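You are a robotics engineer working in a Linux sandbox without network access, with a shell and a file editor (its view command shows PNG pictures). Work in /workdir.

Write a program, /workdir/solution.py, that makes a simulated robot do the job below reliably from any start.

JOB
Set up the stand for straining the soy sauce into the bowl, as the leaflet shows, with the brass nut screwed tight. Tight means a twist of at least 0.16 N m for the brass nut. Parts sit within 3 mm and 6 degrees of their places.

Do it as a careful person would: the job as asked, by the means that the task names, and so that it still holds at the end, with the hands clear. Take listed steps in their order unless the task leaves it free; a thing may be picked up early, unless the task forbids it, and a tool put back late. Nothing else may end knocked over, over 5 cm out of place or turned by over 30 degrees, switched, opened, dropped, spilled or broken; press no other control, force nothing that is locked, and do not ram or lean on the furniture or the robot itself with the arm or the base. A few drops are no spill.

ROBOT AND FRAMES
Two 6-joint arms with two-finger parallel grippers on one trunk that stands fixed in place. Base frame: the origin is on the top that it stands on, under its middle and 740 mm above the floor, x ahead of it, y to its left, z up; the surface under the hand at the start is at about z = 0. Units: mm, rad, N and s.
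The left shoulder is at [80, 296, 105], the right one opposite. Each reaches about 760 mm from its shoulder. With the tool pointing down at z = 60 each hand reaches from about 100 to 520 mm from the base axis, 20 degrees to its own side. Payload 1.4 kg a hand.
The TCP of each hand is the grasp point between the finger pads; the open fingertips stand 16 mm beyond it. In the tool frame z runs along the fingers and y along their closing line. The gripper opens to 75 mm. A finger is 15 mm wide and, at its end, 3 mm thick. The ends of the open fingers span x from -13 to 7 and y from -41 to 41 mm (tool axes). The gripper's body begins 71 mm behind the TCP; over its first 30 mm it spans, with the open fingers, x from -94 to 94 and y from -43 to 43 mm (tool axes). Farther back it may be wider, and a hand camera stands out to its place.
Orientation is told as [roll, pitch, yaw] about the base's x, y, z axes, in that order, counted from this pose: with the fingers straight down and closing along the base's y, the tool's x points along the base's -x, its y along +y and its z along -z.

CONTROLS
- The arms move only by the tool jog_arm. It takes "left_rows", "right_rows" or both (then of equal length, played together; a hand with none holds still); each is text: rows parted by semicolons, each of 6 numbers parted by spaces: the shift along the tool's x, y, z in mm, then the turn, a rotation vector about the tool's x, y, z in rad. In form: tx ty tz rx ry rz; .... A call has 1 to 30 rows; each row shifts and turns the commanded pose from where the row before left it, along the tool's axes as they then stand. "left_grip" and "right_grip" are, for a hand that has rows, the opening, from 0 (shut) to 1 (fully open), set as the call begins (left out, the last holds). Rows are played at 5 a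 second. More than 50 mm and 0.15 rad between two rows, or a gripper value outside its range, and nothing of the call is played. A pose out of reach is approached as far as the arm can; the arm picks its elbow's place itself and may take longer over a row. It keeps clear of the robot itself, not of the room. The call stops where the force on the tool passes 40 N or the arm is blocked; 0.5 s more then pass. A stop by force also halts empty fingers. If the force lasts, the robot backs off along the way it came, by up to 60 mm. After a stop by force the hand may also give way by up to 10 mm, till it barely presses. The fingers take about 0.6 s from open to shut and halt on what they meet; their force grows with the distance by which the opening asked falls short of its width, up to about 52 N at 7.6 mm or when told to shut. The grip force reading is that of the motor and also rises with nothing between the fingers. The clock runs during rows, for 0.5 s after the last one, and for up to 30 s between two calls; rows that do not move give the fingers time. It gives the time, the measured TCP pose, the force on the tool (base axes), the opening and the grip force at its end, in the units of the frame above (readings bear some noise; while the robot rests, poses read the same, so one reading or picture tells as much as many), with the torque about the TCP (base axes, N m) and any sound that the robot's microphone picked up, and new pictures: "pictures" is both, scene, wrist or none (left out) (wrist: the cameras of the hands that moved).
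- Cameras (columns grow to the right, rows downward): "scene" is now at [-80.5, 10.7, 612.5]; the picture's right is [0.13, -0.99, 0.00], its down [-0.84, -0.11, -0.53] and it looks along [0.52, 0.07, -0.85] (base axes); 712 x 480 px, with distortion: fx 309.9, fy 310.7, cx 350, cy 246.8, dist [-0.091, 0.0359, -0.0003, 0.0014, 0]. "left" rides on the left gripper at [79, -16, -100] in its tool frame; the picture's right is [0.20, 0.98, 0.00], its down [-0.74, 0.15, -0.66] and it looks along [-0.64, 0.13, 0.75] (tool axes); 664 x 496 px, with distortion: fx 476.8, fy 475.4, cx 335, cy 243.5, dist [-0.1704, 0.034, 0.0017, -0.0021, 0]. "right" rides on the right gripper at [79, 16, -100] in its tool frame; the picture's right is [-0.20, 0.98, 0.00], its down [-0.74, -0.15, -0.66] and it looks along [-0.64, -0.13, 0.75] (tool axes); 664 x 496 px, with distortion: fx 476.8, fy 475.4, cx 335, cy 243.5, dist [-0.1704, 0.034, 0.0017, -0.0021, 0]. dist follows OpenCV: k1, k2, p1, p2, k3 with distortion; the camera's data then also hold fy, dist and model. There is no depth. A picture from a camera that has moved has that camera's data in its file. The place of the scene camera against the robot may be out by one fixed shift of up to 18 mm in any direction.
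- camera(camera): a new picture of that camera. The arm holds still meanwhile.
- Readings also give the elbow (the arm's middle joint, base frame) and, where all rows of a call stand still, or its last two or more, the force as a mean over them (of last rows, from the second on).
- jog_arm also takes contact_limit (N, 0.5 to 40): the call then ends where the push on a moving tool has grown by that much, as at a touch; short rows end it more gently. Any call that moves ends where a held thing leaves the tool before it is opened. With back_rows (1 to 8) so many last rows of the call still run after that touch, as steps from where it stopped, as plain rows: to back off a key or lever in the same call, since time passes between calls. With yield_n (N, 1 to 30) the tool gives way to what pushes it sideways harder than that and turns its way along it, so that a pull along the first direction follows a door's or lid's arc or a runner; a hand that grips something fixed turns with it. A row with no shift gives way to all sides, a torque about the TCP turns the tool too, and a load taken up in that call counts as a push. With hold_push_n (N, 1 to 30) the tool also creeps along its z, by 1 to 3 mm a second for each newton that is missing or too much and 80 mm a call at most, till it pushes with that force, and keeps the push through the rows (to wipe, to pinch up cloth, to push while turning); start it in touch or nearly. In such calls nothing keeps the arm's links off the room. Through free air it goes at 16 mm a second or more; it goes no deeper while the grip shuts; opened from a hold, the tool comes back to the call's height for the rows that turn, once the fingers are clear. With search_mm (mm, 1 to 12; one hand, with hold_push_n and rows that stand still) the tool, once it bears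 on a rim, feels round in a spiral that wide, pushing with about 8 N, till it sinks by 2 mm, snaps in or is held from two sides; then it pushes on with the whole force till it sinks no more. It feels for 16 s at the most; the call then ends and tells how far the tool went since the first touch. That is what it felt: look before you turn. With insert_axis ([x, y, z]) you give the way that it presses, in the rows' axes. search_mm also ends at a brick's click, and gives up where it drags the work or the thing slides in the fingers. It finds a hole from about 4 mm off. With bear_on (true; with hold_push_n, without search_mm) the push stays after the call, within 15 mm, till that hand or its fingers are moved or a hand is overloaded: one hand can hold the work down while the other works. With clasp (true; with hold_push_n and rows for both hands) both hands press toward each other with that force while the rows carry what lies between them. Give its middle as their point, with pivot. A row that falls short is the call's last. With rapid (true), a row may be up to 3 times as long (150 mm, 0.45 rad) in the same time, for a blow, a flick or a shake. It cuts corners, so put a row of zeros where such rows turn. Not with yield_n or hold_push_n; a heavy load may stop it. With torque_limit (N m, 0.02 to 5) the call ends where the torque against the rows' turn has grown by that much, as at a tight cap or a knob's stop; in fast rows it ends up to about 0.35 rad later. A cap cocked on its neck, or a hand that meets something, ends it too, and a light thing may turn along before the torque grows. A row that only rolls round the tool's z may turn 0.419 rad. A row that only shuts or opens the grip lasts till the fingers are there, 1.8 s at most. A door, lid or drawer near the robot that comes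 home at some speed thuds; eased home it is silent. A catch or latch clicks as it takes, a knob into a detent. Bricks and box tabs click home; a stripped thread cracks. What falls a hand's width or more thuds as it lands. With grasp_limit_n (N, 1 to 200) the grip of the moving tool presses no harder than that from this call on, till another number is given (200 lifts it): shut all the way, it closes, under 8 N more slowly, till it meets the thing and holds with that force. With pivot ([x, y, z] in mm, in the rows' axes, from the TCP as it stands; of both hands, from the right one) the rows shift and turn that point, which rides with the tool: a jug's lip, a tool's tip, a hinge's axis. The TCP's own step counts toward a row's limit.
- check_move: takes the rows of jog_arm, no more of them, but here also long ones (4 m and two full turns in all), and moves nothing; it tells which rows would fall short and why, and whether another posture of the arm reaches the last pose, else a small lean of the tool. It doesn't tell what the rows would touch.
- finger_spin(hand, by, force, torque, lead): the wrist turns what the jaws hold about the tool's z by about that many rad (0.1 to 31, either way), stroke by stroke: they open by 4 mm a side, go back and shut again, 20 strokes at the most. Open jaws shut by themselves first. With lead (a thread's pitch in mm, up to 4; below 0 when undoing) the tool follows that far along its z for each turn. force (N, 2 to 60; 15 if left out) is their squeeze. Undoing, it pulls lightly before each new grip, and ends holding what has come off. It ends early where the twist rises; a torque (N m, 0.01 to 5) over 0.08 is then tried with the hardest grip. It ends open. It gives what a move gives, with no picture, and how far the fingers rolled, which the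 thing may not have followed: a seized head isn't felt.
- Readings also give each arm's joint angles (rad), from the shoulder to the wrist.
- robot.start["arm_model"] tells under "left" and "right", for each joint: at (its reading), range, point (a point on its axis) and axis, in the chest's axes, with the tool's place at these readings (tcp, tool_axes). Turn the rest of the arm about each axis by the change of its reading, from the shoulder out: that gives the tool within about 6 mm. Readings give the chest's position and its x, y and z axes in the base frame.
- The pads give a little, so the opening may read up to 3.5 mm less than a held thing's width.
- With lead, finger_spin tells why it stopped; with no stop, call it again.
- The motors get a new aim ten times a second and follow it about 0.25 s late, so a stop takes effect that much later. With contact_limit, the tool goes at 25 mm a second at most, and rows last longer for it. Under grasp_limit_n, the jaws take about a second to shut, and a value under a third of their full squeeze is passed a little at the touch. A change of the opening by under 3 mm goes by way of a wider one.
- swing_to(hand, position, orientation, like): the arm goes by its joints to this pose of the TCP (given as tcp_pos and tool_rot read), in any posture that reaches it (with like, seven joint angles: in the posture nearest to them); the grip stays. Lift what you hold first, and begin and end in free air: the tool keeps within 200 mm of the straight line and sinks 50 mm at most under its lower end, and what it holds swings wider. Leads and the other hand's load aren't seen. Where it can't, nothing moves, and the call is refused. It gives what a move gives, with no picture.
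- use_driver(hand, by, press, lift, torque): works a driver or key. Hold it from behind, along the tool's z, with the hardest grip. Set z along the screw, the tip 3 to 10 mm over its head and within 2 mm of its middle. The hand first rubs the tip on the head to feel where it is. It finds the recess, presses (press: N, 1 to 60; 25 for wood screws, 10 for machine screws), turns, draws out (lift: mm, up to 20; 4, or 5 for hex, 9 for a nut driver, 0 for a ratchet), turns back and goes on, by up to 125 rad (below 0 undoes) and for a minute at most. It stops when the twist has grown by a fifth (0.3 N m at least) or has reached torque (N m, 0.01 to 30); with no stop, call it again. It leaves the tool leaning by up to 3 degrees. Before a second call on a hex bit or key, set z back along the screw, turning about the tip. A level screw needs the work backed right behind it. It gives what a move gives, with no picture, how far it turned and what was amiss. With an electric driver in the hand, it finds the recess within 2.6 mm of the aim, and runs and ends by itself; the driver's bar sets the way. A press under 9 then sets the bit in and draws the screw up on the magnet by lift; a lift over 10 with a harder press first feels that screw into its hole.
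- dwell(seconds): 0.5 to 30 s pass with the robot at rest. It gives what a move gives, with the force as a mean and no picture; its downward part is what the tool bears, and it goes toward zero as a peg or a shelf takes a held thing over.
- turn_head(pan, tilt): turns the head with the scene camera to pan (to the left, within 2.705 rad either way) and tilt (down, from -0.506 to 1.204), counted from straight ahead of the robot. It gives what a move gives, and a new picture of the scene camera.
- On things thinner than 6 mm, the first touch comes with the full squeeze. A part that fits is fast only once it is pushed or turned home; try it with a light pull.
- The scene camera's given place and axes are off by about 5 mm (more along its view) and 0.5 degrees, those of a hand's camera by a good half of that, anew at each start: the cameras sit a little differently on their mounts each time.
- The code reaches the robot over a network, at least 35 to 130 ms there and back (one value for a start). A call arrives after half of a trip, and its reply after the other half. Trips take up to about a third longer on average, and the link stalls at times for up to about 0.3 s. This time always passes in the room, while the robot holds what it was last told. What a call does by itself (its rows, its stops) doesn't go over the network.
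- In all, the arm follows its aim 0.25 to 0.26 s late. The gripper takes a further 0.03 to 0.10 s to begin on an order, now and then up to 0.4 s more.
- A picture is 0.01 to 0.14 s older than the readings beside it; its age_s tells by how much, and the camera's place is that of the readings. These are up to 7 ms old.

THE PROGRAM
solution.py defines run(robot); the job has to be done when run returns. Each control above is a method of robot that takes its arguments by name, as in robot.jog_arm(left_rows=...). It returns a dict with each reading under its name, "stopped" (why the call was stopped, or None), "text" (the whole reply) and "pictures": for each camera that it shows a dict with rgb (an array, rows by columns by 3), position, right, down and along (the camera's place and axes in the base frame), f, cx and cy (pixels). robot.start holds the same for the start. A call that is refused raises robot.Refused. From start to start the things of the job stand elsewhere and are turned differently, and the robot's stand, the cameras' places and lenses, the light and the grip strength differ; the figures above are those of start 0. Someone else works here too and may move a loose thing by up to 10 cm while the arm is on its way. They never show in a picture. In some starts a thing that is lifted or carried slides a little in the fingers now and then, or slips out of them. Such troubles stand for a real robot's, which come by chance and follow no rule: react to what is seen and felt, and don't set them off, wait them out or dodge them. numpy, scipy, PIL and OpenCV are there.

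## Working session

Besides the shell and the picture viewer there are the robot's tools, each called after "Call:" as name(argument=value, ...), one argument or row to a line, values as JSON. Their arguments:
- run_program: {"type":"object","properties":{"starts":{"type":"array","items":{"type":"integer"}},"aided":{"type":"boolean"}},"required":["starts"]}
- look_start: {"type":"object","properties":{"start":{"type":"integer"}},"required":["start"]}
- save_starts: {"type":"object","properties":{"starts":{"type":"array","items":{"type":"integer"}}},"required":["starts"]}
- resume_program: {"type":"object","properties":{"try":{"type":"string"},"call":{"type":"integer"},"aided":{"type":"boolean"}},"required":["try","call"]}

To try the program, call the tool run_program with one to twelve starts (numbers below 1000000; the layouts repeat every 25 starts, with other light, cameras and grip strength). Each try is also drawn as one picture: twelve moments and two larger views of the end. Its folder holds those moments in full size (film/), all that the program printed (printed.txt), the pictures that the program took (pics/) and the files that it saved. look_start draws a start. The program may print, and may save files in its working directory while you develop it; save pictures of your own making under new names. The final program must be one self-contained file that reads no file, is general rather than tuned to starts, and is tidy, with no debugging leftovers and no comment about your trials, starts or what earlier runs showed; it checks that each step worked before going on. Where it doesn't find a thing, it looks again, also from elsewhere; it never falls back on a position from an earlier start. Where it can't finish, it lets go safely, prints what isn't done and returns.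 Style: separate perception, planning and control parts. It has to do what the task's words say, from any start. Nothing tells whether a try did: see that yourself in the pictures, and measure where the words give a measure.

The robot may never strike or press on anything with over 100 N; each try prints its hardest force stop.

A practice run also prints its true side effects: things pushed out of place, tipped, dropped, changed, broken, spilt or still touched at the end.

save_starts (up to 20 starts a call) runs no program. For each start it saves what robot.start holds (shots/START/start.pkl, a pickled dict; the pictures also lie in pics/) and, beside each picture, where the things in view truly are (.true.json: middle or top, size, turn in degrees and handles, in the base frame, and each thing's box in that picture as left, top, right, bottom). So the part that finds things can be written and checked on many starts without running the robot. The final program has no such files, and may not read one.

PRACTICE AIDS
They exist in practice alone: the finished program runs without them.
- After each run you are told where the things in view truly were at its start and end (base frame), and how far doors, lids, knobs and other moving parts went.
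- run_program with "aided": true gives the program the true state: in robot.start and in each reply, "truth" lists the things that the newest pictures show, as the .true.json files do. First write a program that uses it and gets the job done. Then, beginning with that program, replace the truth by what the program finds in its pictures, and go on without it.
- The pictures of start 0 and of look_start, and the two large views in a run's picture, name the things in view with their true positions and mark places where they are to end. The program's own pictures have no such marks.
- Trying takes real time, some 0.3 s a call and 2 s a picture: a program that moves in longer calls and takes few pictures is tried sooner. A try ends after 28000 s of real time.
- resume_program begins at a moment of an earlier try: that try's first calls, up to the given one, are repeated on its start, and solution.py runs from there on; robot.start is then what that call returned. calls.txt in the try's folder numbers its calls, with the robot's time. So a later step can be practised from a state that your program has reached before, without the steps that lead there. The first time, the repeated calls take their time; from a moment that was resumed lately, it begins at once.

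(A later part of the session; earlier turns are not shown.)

```bash
cd /workdir; cat src/60_scout.py src/62_porter.py src/64_fitting.py
```

```text
# =============================================================================
# The job: looking
# =============================================================================

SURVEY_PANS = (-0.6, 0.0, 0.6)
SEARCH_ORDER = ("bowl", "spacer", "gauze disc", "nut", "basket", "lower arm", "upper arm", "cup", "funnel")
PART_KINDS = {step.part: step.kind for step in STEPS}
LIKELY, SURE = 0.55, 0.76   # scores of a sighting that is worth a closer look, and of one that needs none


class Scout:
    """Moves the cameras about to find things and to make sure of them."""

    def __init__(self, rig):
        self.rig, self.world = rig, rig.world
        self.things = {}

    def look(self, name):
        """Take a picture and fit all trusted things to it.  Returns it, and how well it bears each one out."""
        view = self.world.view(name, self.rig.picture(name))
        verdict = self.world.register(view, [body for body in self.world.bodies if body.trusted])
        for body, support in verdict.items():
            if support < 0.3 and body.carrier is None and body.kind.width and max(verdict.values()) > 0.6:
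                body.trusted = False
        return view, verdict

    def aim(self, target, distance, elevation, unlike=(), hands=None, ahead=()):
        """Bring the camera of an empty hand to a clear view of a point.  Returns that hand, or None."""
        hands = hands or [hand for hand in self.rig.hands.values() if not hand.arm.load]
        for crowded in (True, False):
            choices = [(cost + index, hand, posture) for hand in hands for index, (cost, posture) in enumerate(
                viewpoints(Room(self.world, hand.arm, ahead=ahead), target, distance, elevation, unlike)[:3])]
            for _, hand, posture in sorted(choices, key=lambda choice: choice[0]):
                with suppress(Setback):
                    self.rig.go(hand, posture)
                    return hand
            if crowded:
                for hand in hands:
                    self.rig.park(hand)
        return None

    def scene_views(self, tilt):
        """Pictures of the whole table from the head, with the arms out of the way."""
        for hand in self.rig.hands.values():
            self.rig.park(hand)
        return [self.world.view("scene", self.rig.call("turn_head", pan=pan, tilt=tilt)["pictures"]["scene"])
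                for pan in SURVEY_PANS]

    def note(self, name, kind, pose):
        """Believe a thing to lie about so."""
        if name not in self.things:
            self.things[name] = self.world.add(kind)
        self.things[name].put(None, pose, resting_spread(kind, pose))
        return self.things[name]

    def lose(self, name):
        """Doubt where a part is; it may lie on the table under where it was."""
        kind = self.things[name].kind
        x, y, _ = kind.centre(self.things[name].pose())
        self.note(name, kind, shift(x, y, 0) @ kind.resting_poses[0][0]).trusted = False

    def survey(self):
        """Find everything roughly from the head, then make sure of it from near by."""
        for hand in self.rig.hands.values():
            for opening in (25.0, FULL_OPENING):
                hand.set_opening(opening)
                self.world.align_fingers(hand.arm, self.rig.picture(hand.side))
        views = self.survey_furniture()
        self.note("post", POST, self.things["green board"].pose() @ POST_HOLDER)
        for name in SEARCH_ORDER:
            self.note(name, PART_KINDS[name], find(self.world, views, PART_KINDS[name]).pose)
        for hand in self.rig.hands.values():
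            board = self.things["green board" if hand.side == "left" else "blue board"]
            for body, distance in ((self.things["base"], 430.0), (board, 340.0)):
                if self.aim(body.pose()[:3, 3], distance, 0.75, hands=[hand]):
                    self.look(hand.side)
            self.rig.park(hand)

    def survey_furniture(self):
        """Find the landmarks and the larger obstacles.  Returns the head's pictures."""
        for tilt in (1.0, 0.85, 1.15):
            views = self.scene_views(tilt)
            for name, kind in FURNITURE.items():
                skip = [self.things.get(name)]
                if kind is LEAFLET:
                    spot = self.things["base"].pose()[:2, 3] + (250, -170)
                    sighting = sight(self.world, clearest_view(views, spot, 200), kind, spot, 150, skip)
                else:
                    sighting = find(self.world, views, kind, skip)
                self.note(name, kind, sighting.pose).trusted = kind.solid in FLAT_SOLIDS and sighting.score > 0.6
            landmarks = [body for body in self.world.bodies if body.solid in FLAT_SOLIDS]
            if all(body.trusted for body in landmarks):
                for view in views:
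                    self.world.register(view, landmarks)
                self.world.table_depth = table_spots(self.world, views)
                return views
        raise Setback("the base and the two boards were not all found")

    def doubtful(self):
        """The parts that have only been seen from afar, or are not where they were."""
        return {name: body for name, body in self.things.items() if body.kind.width and not body.trusted}

    def clear_doubts(self, needed):
        """Look closely at all doubtful parts and search for those that are missing, at any rate for the needed one."""
        for name in sorted(self.doubtful(), key=lambda name: self.things[name].pose()[1, 3]):
            if not self.things[name].trusted:
                self.inspect(name)
        for name, body in self.doubtful().items():
            if not body.trusted:
                self.seek(name, thorough=body is needed)
        if not needed.trusted:
            raise Setback("it was not found")

    def confirm(self, view, name, spot, reach):
        """Trust a part if a close picture shows it plainly near a spot.  Returns the sighting's score.

        A missing part that looks much like it is trusted instead if it fits better.
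        """
        doubtful, kind = self.doubtful(), self.things[name].kind
        rivals = {name: kind} | {other: body.kind for other, body in doubtful.items()
                                 if body.kind.colour == kind.colour and body.kind is not kind and body.kind is not POST}
        for groups in (1, None):
            sightings = {other: sight(self.world, view, rival, spot, reach, doubtful.values(), groups)
                         for other, rival in rivals.items()}
            winner = max(sightings, key=lambda other: sightings[other].score)
            if sightings[winner].score > 0.9:
                break
        if sightings[winner].score > SURE:
            if winner != name:
                x, y, _ = rivals[winner].centre(self.things[winner].pose())
                self.note(name, kind, shift(x, y, 0) @ kind.resting_poses[0][0])
            body = self.note(winner, rivals[winner], sightings[winner].pose)
            body.trusted = self.world.register(view, [body]).get(body, 0.0) >= SEEN
        return sightings[name].score

    def inspect(self, name):
        """Look closely where a part is believed to be, and again from elsewhere while it seems to be near."""
        body, unlike = self.things[name], []
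        for _ in range(3):
            spot = body.kind.centre(body.pose())
            hand = self.aim(spot, 200 + 1.2 * body.solid.radius, 0.75, unlike)
            if not hand:
                break
            view = self.look(hand.side)[0]
            unlike.append(view.source.camera()[:3, 2])
            score = self.confirm(view, name, spot[:2], 25.0)
            for other, neighbour in self.doubtful().items():
                centre = neighbour.kind.centre(neighbour.pose())
                seen = apply(inverse(view.source.camera()), centre[None])
                if (other != name and not neighbour.trusted and norm(seen[0]) < 380 and unit(seen[0])[2] > 0.88
                        and view.shows(seen)[0]):
                    self.confirm(view, other, centre[:2], 25.0)
            if body.trusted:
                break
            sighting = find(self.world, [view], body.kind, self.doubtful().values())
            if sighting.score > max(score, LIKELY):
                self.note(name, body.kind, sighting.pose)
            elif score < LIKELY:
                break
        return body.trusted

    def leads(self, name, thorough):
        """Sightings of a missing part: from the head, and if thorough from the hands all over the table."""
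        kind, vain = self.things[name].kind, []
        last_seen = kind.centre(self.things[name].pose())[:2]
        for tilt in (1.0, 1.15)[:1 + thorough]:
            views = self.scene_views(tilt)
            for _ in range(3):
                sighting = find(self.world, views, kind, self.doubtful().values(), vain)
                if sighting.score > 0:
                    vain.append(kind.centre(sighting.pose)[:2])
                    yield sighting
        for spot in sweep_spots(self.world, last_seen) if thorough else ():
            hand = self.aim(np.r_[spot, 20], 340.0, 0.9)
            if hand:
                sighting = find(self.world, [self.look(hand.side)[0]], kind, self.doubtful().values())
                if sighting.score > LIKELY:
                    yield sighting

    def seek(self, name, thorough):
        """Follow up leads till a part is found."""
        body = self.things[name]
        for sighting in self.leads(name, thorough):
            self.note(name, body.kind, sighting.pose)
            if self.inspect(name):
                return
# =============================================================================
# The job: taking up, carrying and setting down
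# =============================================================================

GRIP_FORCE = 28.0
EMPTY = 1.5                                         # the most that jaws read when shut on nothing
GRASPED = spread((2, 0.4, 2), (0.04, 0.06, 0.04))   # how far closing fingers may move a part (tool axes)
SLIDE = spread((4, 0.1, 4), (0.02, 0.1, 0.02))      # how far it may slide between them later
SWINGS = turn(Y, np.array([0, 0.25, -0.25, 0.5, -0.5, 0.8, -0.8]))


class Porter:
    """Takes parts up, carries them and sets them down, watching all the while."""

    def __init__(self, scout):
        self.scout, self.rig, self.world, self.things = scout, scout.rig, scout.world, scout.things

    def holder(self, part):
        """The hand that holds a part, if any."""
        return next((hand for hand in self.rig.hands.values() if hand.arm.load is part), None)

    def grasp(self, hand, part, off_centre=0.0, force=GRIP_FORCE):
        """Shut the fingers on a part that stands so far off their middle."""
        relative = shift(0, -off_centre, 0) @ inverse(hand.arm.pose()) @ part.pose()
        hand.close(force)
        if not max(part.kind.width - 4.5, EMPTY) < hand.arm.opening < part.kind.width + 4:
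            part.trusted = False
            hand.set_opening(opening_for(part.kind))
            raise Setback("the fingers did not close on it")
        part.put(hand.arm, relative, carried(inverse(relative), GRASPED), carried(inverse(relative), SLIDE))
        hand.take_load(part)

    def let_go(self, hand, carrier):
        """Open the fingers and draw them back; the part stays about where it is."""
        part, pose = hand.arm.load, hand.arm.load.pose()
        hand.take_load(None)
        part.put(carrier, pose if carrier is None else inverse(carrier.pose()) @ pose, resting_spread(part.kind, pose))
        hand.relax()
        hand.set_opening(opening_for(part.kind))
        with suppress(Setback):
            hand.glide(hand.arm.pose() @ shift(0, 0, -STAND_OFF), 70.0)

    def measure_hold(self, hand, cameras):
        """Measure anew how a part lies in the fingers.  Returns False where the pictures don't bear it out."""
        part, supports = hand.arm.load, []
        if hand.arm.opening < EMPTY:
            raise Setback("it has left the fingers")
        part.loosen(0.06)
        for side in cameras:
            view, verdict = self.scout.look(side)
            if part in verdict:
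                supports.append(verdict[part])
                if verdict[part] < 0.6 and self.world.relocate(
                        view, part, SWINGS @ part.relative(), part.slip, max(0.6, verdict[part] + 0.1)):
                    supports.append(1.0)
        return max(supports, default=1.0) >= SEEN

    def check_hold(self, hand, cameras=None):
        if not self.measure_hold(hand, cameras or [hand.side]):
            raise Setback("it has moved too far in the fingers")

    def pick(self, part, transfer):
        """Take a part from where it lies.  Returns the hand."""
        rise = max(LIFT, clearing_height(self.world, part))
        side, tool = transfer.pick(rise)
        hand, grip = self.rig.hands[side], inverse(part.pose()) @ tool
        self.rig.park(self.rig.other(hand))
        hand.set_opening(opening_for(part.kind))
        self.rig.go(hand, hand.arm.posture_for(tool @ shift(0, 0, -STAND_OFF)))
        for back in (20.0, 0.0, 0.0):
            before = part.pose()
            if self.scout.look(side)[1].get(part, 1.0) < SEEN or norm((part.pose() - before)[:3, 3]) > 10:
                part.trusted = False
                raise Setback("it is not where it was")
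            tool = part.pose() @ grip @ shift(0, 0, -back)
            if norm((tool - hand.arm.pose())[:3, 3]) > 4:
                hand.glide(tool)
            hand.trim(tool, np.zeros(3), 1.2 if back == 0 else 3.0)
        self.grasp(hand, part, (inverse(hand.arm.pose()) @ tool)[1, 3])
        hand.glide(shift(0, 0, rise) @ hand.arm.pose())
        self.check_hold(hand)
        return hand

    def carry(self, hand, pose):
        """Take a held part through free air to a pose."""
        self.rig.go(hand, hand.arm.posture_for(pose @ inverse(hand.arm.load.relative())))

    def set_down(self, hand, pose):
        """Stand a held part on a flat top."""
        part = hand.arm.load
        self.carry(hand, shift(0, 0, LIFT) @ pose)
        self.measure_hold(hand, [hand.side])
        tool = pose @ inverse(part.relative())
        hand.glide(shift(0, 0, 6) @ tool)
        hand.trim(shift(0, 0, 6) @ tool, np.zeros(3), 2.5)
        hand.glide(shift(0, 0, -1.5) @ tool, 15.0, free=False)
        self.let_go(hand, None)
        part.trusted = self.scout.look(hand.side)[1].get(part, 0.0) >= 0.6

    def put_aside(self, hand):
        """Set a held part down wherever there is room for it."""
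        part = hand.arm.load
        room = Room(self.world, hand.arm, [part], alone=True)
        self.rig.park(self.rig.other(hand))
        for batch in spare_poses(self.world, part):
            poses = products(batch, part.kind.symmetry)
            costs = hold_costs(room, part.kind, poses @ inverse(part.relative()), LIFT, least_gap=-1.0)
            if np.isfinite(costs).any():
                return self.set_down(hand, poses[costs.argmin()])
        raise Setback("there is no place to set it down")

    def bring(self, part, seat, rise):
        """Get a part into a hand that can reach its seat.  Returns the hand, and the part's pose on the seat."""
        for _ in range(4):
            hand = self.holder(part)
            if not hand:
                self.scout.clear_doubts(part)
            transfer = Transfer(self.world, part, seat, rise)
            hand = hand or self.pick(part, transfer)
            stop, pose = transfer.destination(hand.side)
            if stop is transfer.seat:
                return hand, pose
            self.set_down(hand, pose)
        raise Setback("no grip brought it to its seat")
# =============================================================================
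# The job: fitting a part
# =============================================================================

HOVER = 14.0   # the height over the mouth of a seat to which a part is carried
NUDGES = [(0, 0), (0, 0), (1.5, 0), (-1.5, 0), (0, 1.5), (0, -1.5)]
LIGHT_PUSHES, FIRM_PUSHES = (0.8, 2.5), (2.5, 4.5, 7.0)


class Insertion:
    """Lowers a held part onto its seat, under the eyes of the other hand's camera."""

    def __init__(self, porter, hand, step, pose):
        self.porter, self.hand, self.step = porter, hand, step
        self.part, self.host = hand.arm.load, porter.things[step.host]
        self.seat = inverse(self.host.pose()) @ pose
        self.cameras = [hand.side]

    def tool_at(self, height, nudge=(0, 0)):
        return self.host.pose() @ shift(*nudge, height) @ self.seat @ inverse(self.part.relative())

    @property
    def tip(self):
        """The middle of the edge that touches first, in tool axes."""
        return (self.part.relative() @ inverse(self.seat) @ self.step.bearing)[:3, 3]

    @property
    def place(self):
        """Where that point is from its place on the seat, in the host's axes."""
        return (inverse(self.host.pose()) @ self.hand.arm.pose() @ shift(*self.tip) - self.step.bearing)[:3, 3]

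    @property
    def height(self):
        return self.place[2]

    def ahead(self):
        """Poses of the tool that the other arm has to leave free."""
        return [self.tool_at(self.step.travel / 2), self.tool_at(0), self.tool_at(0) @ shift(0, 0, -STAND_OFF)]

    def watch(self):
        self.porter.check_hold(self.hand, self.cameras)

    def approach(self):
        """Carry the part over its seat, and have it looked at there from two sides."""
        self.porter.carry(self.hand, self.tool_at(self.step.travel + HOVER) @ self.part.relative())
        self.watch()
        witness, arm = self.porter.rig.other(self.hand), self.hand.arm
        mouth = (self.host.pose() @ self.step.bearing)[:3, 3] + self.step.travel * UP
        unlike = [arm.pose()[:3, 1]]
        witness.set_opening(FULL_OPENING)
        for _ in range(2):
            found = self.porter.scout.aim(mouth, 220.0, 0.3, unlike, [witness], self.ahead())
            self.cameras = [self.hand.side] + [witness.side] * bool(found)
            self.porter.measure_hold(self.hand, self.cameras[1:])
            unlike = [witness.arm.camera()[:3, 2], arm.camera()[:3, 2]]

    def line_up(self, nudge):
        """Bring the part just over the mouth of its seat, again and again till it comes to rest in line."""
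        if self.height < self.step.travel + 2:
            self.hand.glide(self.tool_at(self.step.travel + 8), 25.0, free=False)
        for height in (8.0, 4.0, 4.0, 4.0):
            self.hand.swoop(self.tool_at(self.step.travel + height, nudge), self.tip, 10.0)
            self.watch()
            if height < 5 and norm(self.place[:2] - nudge) < 0.6 + 0.3 * self.step.play[0]:
                return

    def ease_to(self, height, slack, pushes):
        """Ease the part down where it has stuck short of a height.  Returns whether it got within some slack of it."""
        self.watch()
        for push in pushes:
            if self.height < height + slack:
                break
            self.wiggle(self.tool_at(max(self.height - 2, height)), push)
            self.watch()
            if self.height > height + slack + 4:
                self.hand.glide(self.tool_at(max(self.height - 20, height)), 20.0, free=False)
        return self.height < height + slack

    def lower_to(self, height, slack, pushes):
        self.hand.glide(self.tool_at(height), 10.0 + 0.6 * abs(self.height - height), free=False)
        return self.ease_to(height, slack, pushes)

    def wiggle(self, tool, push):
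        """Bear down gently while feeling round in a widening and narrowing spiral, and twisting a little."""
        phases = np.arange(1, 25) / 24
        radii, angles = 3.0 * np.sin(np.pi * phases) ** 0.7, 6 * np.pi * phases
        tip = shift(*(tool @ shift(*self.tip))[:3, 3])
        twists = tip @ turn(Z, 0.05 * np.sin(4 * np.pi * phases)) @ inverse(tip)
        tools = shift(radii * np.cos(angles), radii * np.sin(angles), 0) @ twists @ tool
        self.hand.follow(self.hand.arm.posture_for(tools), force=-push * UP, free=False)
        self.hand.relax()

    def enter(self, nudge):
        """Go just into the mouth.  Returns whether the part went in."""
        depth = min(7.0, 0.5 * self.step.travel)
        self.hand.swoop(self.tool_at(self.step.travel - depth, nudge), self.tip, depth + 8, free=False)
        return self.ease_to(self.step.travel - depth, max(depth - 3.5, 2.0), LIGHT_PUSHES)

    def drive_home(self):
        """Go by stages to a little beyond the seat.  Returns whether the part got there."""
        stages = np.linspace(self.height, 0, 2 + int(self.height / 45))[1:-1]
        return (all(self.lower_to(height, 12.0, FIRM_PUSHES) for height in stages)
                and (self.lower_to(-1.0, 2.5, FIRM_PUSHES) or self.lower_to(-1.0, 3.2, FIRM_PUSHES[1:])))

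    def run(self):
        self.approach()
        for nudge in NUDGES:
            self.line_up(nudge)
            if self.enter(nudge) and (self.step.thread or self.drive_home()):
                return self.porter.let_go(self.hand, self.host)
        raise Setback("it would not go onto its seat")
```

View /workdir/runs/023_start0/film.png

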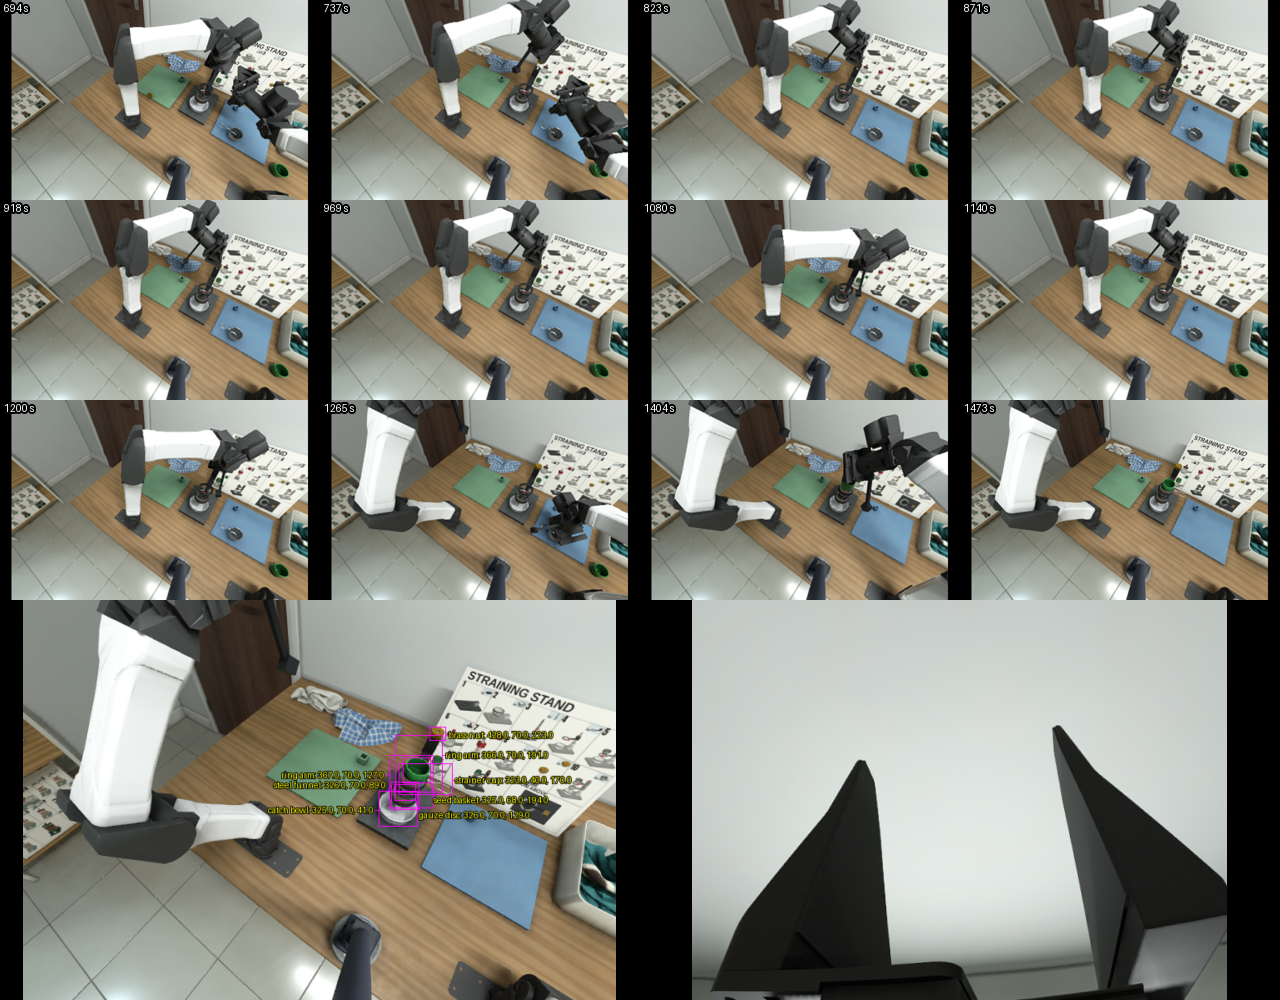

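```bash
cd /workdir; ls runs/023_start0 | head -30; cat runs/023_start0/printed.txt | head -50; wc runs/023_start0/log.txt; cat dev/x_dev.py
```

```text
calls.txt
ck_basket.pkl
ck_cup.pkl
ck_nut.pkl
film
film.png
log.txt
pics
printed.txt
rec.pkl
solution.py
end 750 calls 1473s real 1480s
  442  8050 43914 runs/023_start0/log.txt
# ---- development wrapper: logs, checkpoints
import pickle, time, traceback, io, sys
np.set_printoptions(precision=1, suppress=True, linewidth=200)
class D: n=0; log=None; rec=None; t=0; scout=None; t0=time.time(); pic=None; truth={}; step=STEPS[0]
def say(*a):
    if D.log is None: D.log=open('log.txt','w'); D.rec=open('rec.pkl','wb')
    print(f'[{D.n} {D.t:.0f}s]',*a,file=D.log,flush=True)
def nm(b): return next((k for k,v in D.scout.things.items() if v is b),'?')
def wrap(cls,name):
    def deco(f):
        old=getattr(cls,name); setattr(cls,name,lambda self,*a,**k: f(old,self,*a,**k))
    return deco
@wrap(Scout,'__init__')
def _(old,self,rig):
    old(self,rig); D.scout=self; say('start')
@wrap(Rig,'call')
def _(old,self,control,**k):
    D.n+=1; r=old(self,control,**k); D.t=r.get('t',D.t)
    if r.get('pictures'): D.pic=(D.n,list(r['pictures'])[0])
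    if r.get('stopped'): say('STOPPED',r['stopped'])
    for line in r.get('text','').split('\n'):
        if 'sound' in line.lower() or 'heard' in line.lower(): say('SOUND',line)
    if D.rec: pickle.dump(dict(k='call',n=D.n,control=control,args=k,rep={a:b for a,b in r.items() if a not in('pictures',)},cmd={s:h.command for s,h in self.hands.items()},post={s:h.arm.posture for s,h in self.hands.items()}),D.rec)
    return r
@wrap(World,'register')
def _(old,self,view,bodies,*a,**k):
    self.recall(view); c0=view.source.camera(); t0=time.time()
    v=old(self,view,bodies,*a,**k); c1=view.source.camera()
    held=''
    for b in bodies:
        if isinstance(b.carrier,Arm) and b in v: held+=f' held {to_step(b.anchor@from_step(self.belief.mean[b.block])@inverse(b.anchor))*[1,1,1,1e3,1e3,1e3]}'
    say('  reg',D.pic,to_step(inverse(c0)@c1)*[1,1,1,1e3,1e3,1e3],f'{time.time()-t0:.1f}s',' '.join(f'{nm(b)[:7]}:{s:.2f}' for b,s in v.items()),held)
    pickle.dump(dict(k='reg',pic=D.pic,cam=c1,bodies=[(nm(b),b.pose()) for b in self.bodies],verdict={nm(b):s for b,s in v.items()},tools={s:(a.pose(),a.opening) for s,a in self.arms.items()}),D.rec); D.rec.flush()
    return v
@wrap(World,'relocate')
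def _(old,self,view,body,*a,**k):
    p=body.pose(); r=old(self,view,body,*a,**k); say('RELOCATE',nm(body),r,to_step(inverse(p)@body.pose())*[1,1,1,1e3,1e3,1e3]); return r
@wrap(Body,'loosen')
def _(old,self,share=1.0):
    if share==1: say('SLIP',nm(self))
    old(self,share)
@wrap(World,'align_fingers')
def _(old,self,arm,p):
    s=old(self,arm,p); say('fingers',arm.side,f'{s:.2f}',self.belief.mean[arm.mount]*[1,1,1,1e3,1e3,1e3]); return s
@wrap(Scout,'note')
def _(old,self,name,kind,p):
    say('note',name,kind.centre(p),f'tilt {tilt_of(p):.2f}'); return old(self,name,kind,p)
@wrap(Scout,'confirm')
def _(old,self,view,name,*a):
    s=old(self,view,name,*a); say('confirm',name,f'{s:.2f}',self.things[name].trusted); return s
@wrap(Scout,'seek')
def _(old,self,name,thorough):
    say('SEEK',name,thorough); return old(self,name,thorough)
@wrap(Scout,'aim')
def _(old,self,*a,**k):
    h=old(self,*a,**k)
    if h: c=h.arm.camera(); say('aim',h.side,a[0],'dir',np.round(c[:3,2],2).tolist(),f'range {norm(c[:3,3]-a[0]):.0f}')
    else: say('NO VIEWPOINT',a[0])
    return h
def err(h,tool):
    p=h.arm.pose(); return np.r_[p[:3,3]-tool[:3,3],to_step(p@inverse(tool))[3:]*1e3]
@wrap(Hand,'glide')
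def _(old,self,tool,*a,**k):
    d=tool[:3,3]-self.arm.pose()[:3,3]; old(self,tool,*a,**k); say('glide',self.side,d,'err',err(self,tool),'F',self.rig.reply[self.side+'_force'],self.arm.opening)
@wrap(Hand,'trim')
def _(old,self,tool,point,*a,**k):
    n=D.n; old(self,tool,point,*a,**k); say('trim',D.n-n,'err',(apply(self.arm.pose(),point[None])-apply(tool,point[None]))[0],err(self,tool)[3:],'bias',self.leads.mean[:,0]*1e3,'f',np.round(self.leads.mean[:,1],2).tolist())
@wrap(Hand,'travel')
def _(old,self,c):
    old(self,c); say('travel',self.side,len(c),np.round(c[-1],2).tolist(),'short',(c[-1]-self.arm.posture)*1e3)
@wrap(Hand,'set_opening')
def _(old,self,o,**k):
    old(self,o,**k); say('opening',self.side,o,'->',self.arm.opening,self.rig.reply[self.side+'_gripper_force'])
@wrap(Insertion,'wiggle')
def _(old,self,tool,push):
    p=self.hand.arm.pose(); old(self,tool,push); say('WIGGLE',push,err(self.hand,p))
@wrap(Insertion,'line_up')
def _(old,self,nudge):
    say('LINEUP',nudge); old(self,nudge)
@wrap(Porter,'measure_hold')
def _(old,self,h,c):
    r=old(self,h,c); p=h.arm.load; st=D.step; off=inverse(self.things[st.host].pose()@st.seat)@p.pose()
    g=inverse(p.relative()); say('hold',nm(p),r,'tcp',g[:3,3],'z',np.round(g[:3,2],2).tolist(),'| off',apply(off,np.array([(0,0,st.mouth)]))[0]-(0,0,st.mouth),off[:2,2]*1e3,f'yaw {np.arctan2(off[1,0],off[0,0])*1e3:.0f}'); return r
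@wrap(Porter,'set_down')
def _(old,self,h,p):
    say('SETDOWN',p[:3,3],f'tilt {tilt_of(p):.2f}'); old(self,h,p)
@wrap(Assembler,'sits')
def _(old,self,st):
    r=old(self,st); say('seat',st.part,bool(r),self.seat_error(st)*[1,1,1,1e3,1e3,1e3]); return r
@wrap(Assembler,'complete')
def _(old,self,st):
    D.step=st; say('=====',st.part); old(self,st); say('DONE',st.part,f'real {time.time()-D.t0:.0f}s'); checkpoint(st.part.split()[0])
@wrap(Scout,'survey')
def _(old,self):
    say('survey'); old(self); checkpoint('survey')
_oi=Setback.__init__
def _si(self,*a): _oi(self,*a); say('SETBACK',*a)
Setback.__init__=_si
KINDS=[*FURNITURE.values(),*PART_KINDS.values()]
def checkpoint(tag):
    s=D.scout; W=s.world; ref=lambda c: None if c is None else c.side if isinstance(c,Arm) else nm(c)
    pickle.dump(dict(n=D.n,mean=W.belief.mean,cov=W.belief.covariance,white=W.white,depth=W.table_depth,told=W.head.told,
        bodies=[(nm(b),KINDS.index(b.kind),ref(b.carrier),b.anchor,b.trusted,b.slip) for b in W.bodies],
        arms={k:(a.readings,a.lag,a.opening,ref(a.load),a.looks) for k,a in W.arms.items()},
        hands={k:(h.command,h.way,h.leads.mean,h.leads.covariance) for k,h in s.rig.hands.items()}),open(f'ck_{tag}.pkl','wb'))
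    say('CHECKPOINT',tag,D.n)
def restore(robot,path):
    c=pickle.load(open(path,'rb')) if isinstance(path,str) else pickle.loads(path)
    class R0:
        start=robot.start if 'left_joint angles' in robot.start else robot.dwell(seconds=.5)
        def __getattr__(s,k): return getattr(robot,k)
    A=Assembler(R0()); W,s,rig=A.world,A.scout,A.rig; D.n=c['n']+('left_joint angles' not in robot.start); say('restored')
    for name,k,*_ in c['bodies']: s.things[name]=W.add(KINDS[k])
    get=lambda r: None if r is None else W.arms.get(r) or s.things[r]
    for name,_,car,anchor,tr,slip in c['bodies']: b=s.things[name]; b.carrier,b.anchor,b.trusted,b.slip=get(car),anchor,tr,slip
    W.belief.mean,W.belief.covariance,W.white,W.table_depth,W.head.told=c['mean'],c['cov'],c['white'],c['depth'],c['told']
    for k,a in W.arms.items(): a.readings,a.lag,a.opening,l,a.looks=c['arms'][k]; a.load=get(l)
    for k,h in rig.hands.items(): h.command,h.way,h.leads.mean,h.leads.covariance=c['hands'][k]
    return A
_run=run
def run(robot):
    try: (RUN if 'RUN' in globals() else _run)(robot)
    except BaseException as e:
        say(traceback.format_exc()); print(traceback.format_exc()[-600:])
    print(f'end {D.n} calls {D.t:.0f}s real {time.time()-D.t0:.0f}s')
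@wrap(Hand,'swoop')
def _(old,self,tool,point,*a,**k):
    old(self,tool,point,*a,**k); say('swoop err',(apply(self.arm.pose(),point[None])-apply(tool,point[None]))[0],err(self,tool)[3:],'bias',self.leads.mean[:,0]*1e3,'f',np.round(self.leads.mean[:,1],2).tolist())
@wrap(Screwing,'sweep')
def _(old,self,h,**k):
    old(self,h,**k); r=self.rig.reply; s=self.hand.side; say('sweep',round(h[-1],2),'err',err(self.hand,self.tools(h[-1])),'F',r[s+'_force'],'M',r[s+'_moment'],self.hand.arm.opening,r[s+'_gripper_force'])
@wrap(Assembler,'seek_on_seat')
def _(old,self,st):
    say('SEEKSEAT',st.part); old(self,st); say('SEEKSEAT ->',self.things[st.part].trusted,self.seat_error(st)*[1,1,1,1e3,1e3,1e3])
@wrap(Screwing,'watch')
def _(old,self,*a):
    old(self,*a); say('NUT',(self.nut.relative()-self.step.seat)[:3,3].round(2).tolist(),self.nut.relative()[:2,2]*1e3,'hand err',err(self.hand,self.tools(self.headings[0])))
```

```bash
cd /workdir; grep -v "  reg" runs/023_start0/log.txt | cut -c1-210 | sed -n 1,50p; echo ...; grep -v "  reg" runs/023_start0/log.txt | grep -E "NUT|STOPP|SETBACK|SOUND" | cut -c1-130
```

```text
[0 0s] start
[409 0s] restored
[409 0s] ===== nut
[410 701s] travel right 2 [0.0, -0.6, 1.45, 0.7, 0.0, 0.0] short [ 5.4 -0.8  3.4 -0.1  1.1  6.4]
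[411 702s] opening left 47.4 -> 47.6 0.0
[412 705s] travel left 3 [-0.61, -0.48, 2.53, 1.14, 0.82, -1.58] short [  1.  -13.1  10.2 -10.4  -0.2   9.6]
[414 708s] glide left [ 13.   17.4 -20.5] err [ 1.1 -0.3  0.7 -3.3 -9.5  6. ] F [0.9, -4.4, 1.6] 47.6
[414 708s] trim 0 err [ 1.1 -0.3  0.7] [-3.3 -9.5  6. ] bias [ -0.2 -10.    5.8  -2.   -2.5   8.4] f [1.61, 0.84, 0.96, 1.19, 1.14, 0.98]
[416 711s] glide left [  7.   11.9 -14. ] err [ 0.1 -0.6  0.   1.3 -5.   0.5] F [2.2, -4.8, 1.5] 47.6
[416 711s] trim 0 err [ 0.1 -0.6  0. ] [ 1.3 -5.   0.5] bias [  2.  -10.8   5.4  -1.8  -4.2  10.7] f [1.66, 0.85, 0.96, 1.18, 1.18, 1.02]
[417 711s] trim 0 err [ 0.1 -0.6 -0.1] [-1.4 -1.4  4.9] bias [  2.  -10.8   5.4  -1.8  -4.2  10.7] f [1.66, 0.85, 0.96, 1.18, 1.18, 1.02]
[418 713s] opening left 0.0 -> 28.0 24.2
[419 715s] glide left [ 0.  0. 30.] err [-0.4  0.1 -0.6 -0.5  0.7 -4.7] F [-1.5, -0.9, -4.5] 28.0
[420 715s] hold nut True tcp [-3.1 -5.6 20.6] z [0.37, 0.64, -0.67] | off [-190.5  253.9 -173.8] [15.3  2. ] yaw -123
[421 722s] travel left 3 [-0.53, 0.13, 1.32, 0.91, -0.0, -0.05] short [  1.7  12.1  -6.3   6.1   7.9 -10.6]
[422 722s] SLIP post
[422 722s] hold nut True tcp [-3.1 -5.6 20.6] z [0.37, 0.64, -0.68] | off [-0.4  1.1 34.1] [-7.9 15.9] yaw -1556
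[423 724s] opening right 75.0 -> 75.0 0.0
[424 728s] travel right 2 [1.42, -0.45, 2.48, -0.31, -0.81, 1.56] short [-5.2  3.3 -2.1 -5.3 -1.7  5.3]
[424 728s] aim right [429.   69.1 230.7] dir [0.98, -0.15, -0.1] range 354
[425 728s] SLIP funnel
[425 728s] hold nut True tcp [-3.3 -5.9 20.6] z [0.37, 0.64, -0.68] | off [-0.6  0.6 33.6] [-8.2 16.6] yaw -1579
[427 738s] travel right 2 [0.7, -0.43, 2.6, -0.52, 0.09, -1.82] short [-2.4 -6.6 -1.6 12.5 -1.4 -9. ]
[427 738s] aim right [429.   69.1 230.7] dir [0.1, 0.99, -0.1] range 274
[428 738s] SLIP spacer
[428 738s] hold nut True tcp [-3.6 -6.6 20.8] z [0.37, 0.64, -0.67] | off [-0.1 -0.1 32.2] [-5.9 11.3] yaw -1576
[428 738s] LINEUP (0, 0)
[429 742s] swoop err [1.5 1.3 2.1] [  1.7 -10.3  10.3] bias [ 3.5 -2.1  1.2  5.3 -6.4  5.5] f [1.65, 0.92, 0.98, 1.19, 1.07, 0.97]
[431 742s] hold nut True tcp [-3.8 -6.8 20.9] z [0.37, 0.63, -0.68] | off [ 1.6  0.8 25.9] [-13.2  -1.5] yaw -1557
[432 746s] swoop err [ 1.4 -0.5  1.1] [ 0.2 -0.6 -0.6] bias [ 3.1 -5.8  8.1  2.3 -6.   4.9] f [1.65, 0.95, 1.0, 1.2, 1.07, 0.97]
[434 746s] hold nut True tcp [-3.8 -6.9 20.9] z [0.38, 0.63, -0.68] | off [ 1.6 -0.6 21. ] [-0.1 -0.2] yaw -1567
[435 752s] swoop err [0.6 0.7 0. ] [-4.3 -1.   4. ] bias [ 1.4 -4.5  5.6  5.  -5.4  6.8] f [1.65, 0.95, 1.0, 1.19, 1.07, 0.97]
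[437 752s] hold nut True tcp [-3.8 -6.9 20.9] z [0.38, 0.63, -0.68] | off [ 0.6  0.6 20.3] [-1.3  4.9] yaw -1566
[438 756s] swoop err [ 0.6  1.1 -0.2] [ 3.3  4.5 -0.6] bias [-0.6 -7.6 10.7 -0.3 -3.8  5.2] f [1.65, 0.95, 1.01, 1.21, 1.07, 0.97]
[440 756s] hold nut True tcp [-3.8 -6.9 20.9] z [0.37, 0.63, -0.68] | off [ 0.4  1.  19.9] [ 4.8 -2.8] yaw -1574
[441 762s] swoop err [-0.2 -0.2  0.9] [-4.6 -9.9 -1.8] bias [-0.6 -7.6 10.7 -0.3 -3.8  5.2] f [1.65, 0.95, 1.01, 1.21, 1.07, 0.97]
[443 762s] hold nut True tcp [-3.7 -6.8 20.9] z [0.37, 0.64, -0.68] | off [-0.2  0.1 10.2] [-7.1  3.7] yaw -1577
[445 766s] opening left 47.4 -> 47.4 0.0
[446 767s] glide left [-32.   19.3  33.2] err [ 0.7  1.3  1.5 -3.5 -3.7 -1.7] F [0.4, 0.1, -4.0] 47.4
[447 774s] travel right 2 [0.0, -0.6, 1.45, 0.7, 0.0, 0.0] short [23.6  3.4  2.5 -2.3 -1.6  3.2]
[448 775s] opening left 47.4 -> 47.4 0.1
[449 778s] travel left 2 [-0.9, 0.17, 1.31, 1.09, 0.92, -0.88] short [-1.4 -2.5  2.2  0.5  0.6 -4.9]
[450 778s] NUT [-0.05, 0.26, 7.7] [1.5 5.9] hand err [-42.  -11.1  26.5   5.2   0.8  -3.7]
[451 781s] glide left [ 42.   11.1 -26.5] err [ 1.9  0.4  0.7 -3.6 -2.9  7.5] F [-0.4, -1.9, 3.1] 47.4
[452 781s] NUT [0.0, 0.22, 7.76] [-13.8  -8. ] hand err [ 1.7 -0.5  0.9 -1.9 -1.8  5.5]
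[452 781s] trim 0 err [ 1.7 -0.5  0.9] [-1.9 -1.8  5.5] bias [-2.1 -3.3  7.4 -2.1 -1.1 -0.5] f [1.62, 0.9, 1.03, 1.23, 1.11, 1.05]
[453 784s] opening left 0.0 -> 29.6 23.7
[454 790s] sweep -7.68 err [-0.3 -1.3 -0.8 -6.4  8.7  8.8] F [-7.7, -1.6, -0.8] M [0.03, 0.05, 0.08] 29.6 24.0
[456 791s] opening left 47.4 -> 47.3 0.0
[457 796s] sweep -6.02 err [-0.8 -2.3  0.3  4.1 -3.3 -9.7] F [-2.7, 6.5, -4.4] M [-0.06, -0.03, -0.05] 47.3 0.0
...
[450 778s] NUT [-0.05, 0.26, 7.7] [1.5 5.9] hand err [-42.  -11.1  26.5   5.2   0.8  -3.7]
[452 781s] NUT [0.0, 0.22, 7.76] [-13.8  -8. ] hand err [ 1.7 -0.5  0.9 -1.9 -1.8  5.5]
[458 796s] NUT [-0.15, 0.46, 7.53] [-16.5  -3.8] hand err [ -0.9  -3.3   0.7   7.4  -1.9 -10.9]
[466 813s] NUT [-0.12, 0.38, 7.15] [-9.6 -2.9] hand err [-0.3 -2.4  2.7 -2.4 -4.  -5.6]
[474 829s] NUT [-0.02, 0.15, 6.99] [-20.7 -16.4] hand err [-0.5 -2.2 -0.8 17.9  3.4 -8.6]
[481 847s] NUT [0.02, 0.21, 6.51] [-10.3  -8.5] hand err [-0.4  0.3  1.3 -1.  -2.1 -4.4]
[487 862s] NUT [-0.04, 0.17, 6.25] [-15.2 -13.5] hand err [-0.2 -0.8 -0.1  4.2  4.  -1.1]
[493 878s] NUT [0.0, 0.17, 5.95] [-14.4 -10.4] hand err [-0.1 -0.1  0.8 -3.4 -1.8  1. ]
[499 894s] NUT [-0.04, 0.16, 5.69] [-17.2 -12.8] hand err [-0.9 -0.4 -0.3  4.9  3.3 -3.2]
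[505 909s] NUT [0.01, 0.06, 5.27] [-13.6  -8.3] hand err [-0.6  0.5  1.6 -1.8 -4.3 -3. ]
[511 925s] NUT [0.04, 0.04, 4.96] [-11.3 -10.2] hand err [-0.3  0.9  0.3  0.3  7.6  7.5]
[517 941s] NUT [0.04, 0.01, 4.64] [-12.8 -10.9] hand err [ 0.9 -2.   1.3 -1.5 -3.4 -5.8]
[524 959s] NUT [0.02, 0.07, 4.35] [-12.2 -15.3] hand err [-0.6 -0.9  0.2  4.9  0.2 -6.9]
[530 975s] NUT [0.01, -0.02, 3.93] [-12.4 -12. ] hand err [ 1.1  0.1  1.  -4.4 -1.   2.8]
[536 991s] NUT [0.08, -0.11, 3.78] [-14.  -17.5] hand err [-1.6 -1.3 -0.6  4.   3.1 -6.8]
[543 1007s] NUT [-0.02, 0.2, 3.33] [-11.6 -12.5] hand err [-0.8  2.5  0.5 -1.8  1.3 10.3]
[551 1023s] NUT [-0.07, 0.17, 3.03] [-12.4 -10. ] hand err [ 0.9 -2.1  1.  -1.1 -1.5 -5.3]
[558 1040s] NUT [-0.06, 0.14, 2.72] [-12.9 -12.6] hand err [ 0.8  0.3  0.1 -1.   1.8 -2.7]
[560 1044s] STOPPED stopped in row 4 (left hand): the torque grew by the amount asked; the commanded pose is now the measured one
[561 1045s] SETBACK the left arm was stopped: stopped in row 4 (left hand): the torque grew by the amount asked; the commanded pos
[564 1047s] NUT [-0.03, 0.07, 2.8] [-18.6 -15.7] hand err [-1.8  2.8 -1.6  1.4  5.3 -2.1]
[572 1064s] NUT [-0.01, 0.07, 2.4] [-12.6 -13.8] hand err [ 0.9 -0.3  0.3  1.3 -0.1 -4.4]
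[578 1080s] NUT [0.12, -0.07, 2.03] [-11.9 -12.3] hand err [-0.8  0.4  0.5  1.1  1.7 -0.4]
[584 1096s] NUT [0.06, 0.01, 1.7] [-12.9 -14.4] hand err [-0.2 -0.2 -0.1  2.8 -0.1 -0.5]
[590 1114s] NUT [0.03, 0.01, 1.13] [-12.2 -10.9] hand err [-0.2 -1.4 -0.9  2.1  0.5 -0.6]
[596 1131s] NUT [-0.01, -0.05, 0.96] [-13.7 -10.9] hand err [-0.8  0.4  0.8 -1.4  0.2  0.4]
[602 1146s] NUT [-0.02, -0.04, 0.65] [-14.8 -14. ] hand err [ 0.1 -1.1 -0.3 -2.2  0.6  1. ]
[604 1154s] STOPPED stopped in row 16 (left hand): the torque grew by the amount asked; the commanded pose is now the measured one
[605 1155s] SETBACK the left arm was stopped: stopped in row 16 (left hand): the torque grew by the amount asked; the commanded po
[608 1160s] NUT [0.01, -0.11, 0.09] [-11.7 -10.5] hand err [ 0.2  0.6  1.7 -1.2 -4.4  0.7]
[614 1175s] NUT [0.03, -0.08, 0.3] [ -9.8 -12.1] hand err [-0.4  0.5  0.7 -4.1 -0.  -0.3]
[616 1180s] STOPPED stopped in row 7 (left hand): the torque grew by the amount asked; the commanded pose is now the measured one
[617 1181s] SETBACK the left arm was stopped: stopped in row 7 (left hand): the torque grew by the amount asked; the commanded pos
[620 1184s] NUT [-0.01, -0.02, 0.34] [-12.5 -11.9] hand err [ 0.2 -0.5 -0.6  3.8 -0.5 -2.6]
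[626 1200s] NUT [0.01, -0.09, 0.41] [-14.1 -14.7] hand err [-1.2 -0.8 -0.4 -2.1 -1.9 -1.8]
[628 1206s] STOPPED stopped in row 13 (left hand): the torque grew by the amount asked; the commanded pose is now the measured one
[629 1207s] SETBACK the left arm was stopped: stopped in row 13 (left hand): the torque grew by the amount asked; the commanded po
[632 1211s] NUT [0.03, -0.11, 0.34] [-11.7  -9. ] hand err [-0.4  1.3  0.8 -3.5  0.   1.1]
[634 1218s] STOPPED stopped in row 14 (left hand): the torque grew by the amount asked; the commanded pose is now the measured one
[635 1219s] SETBACK the left arm was stopped: stopped in row 14 (left hand): the torque grew by the amount asked; the commanded po
[638 1223s] NUT [0.01, -0.17, 0.41] [-13.6 -17.2] hand err [-0.9  1.3  0.1 -0.3 -2.9  2.2]
```

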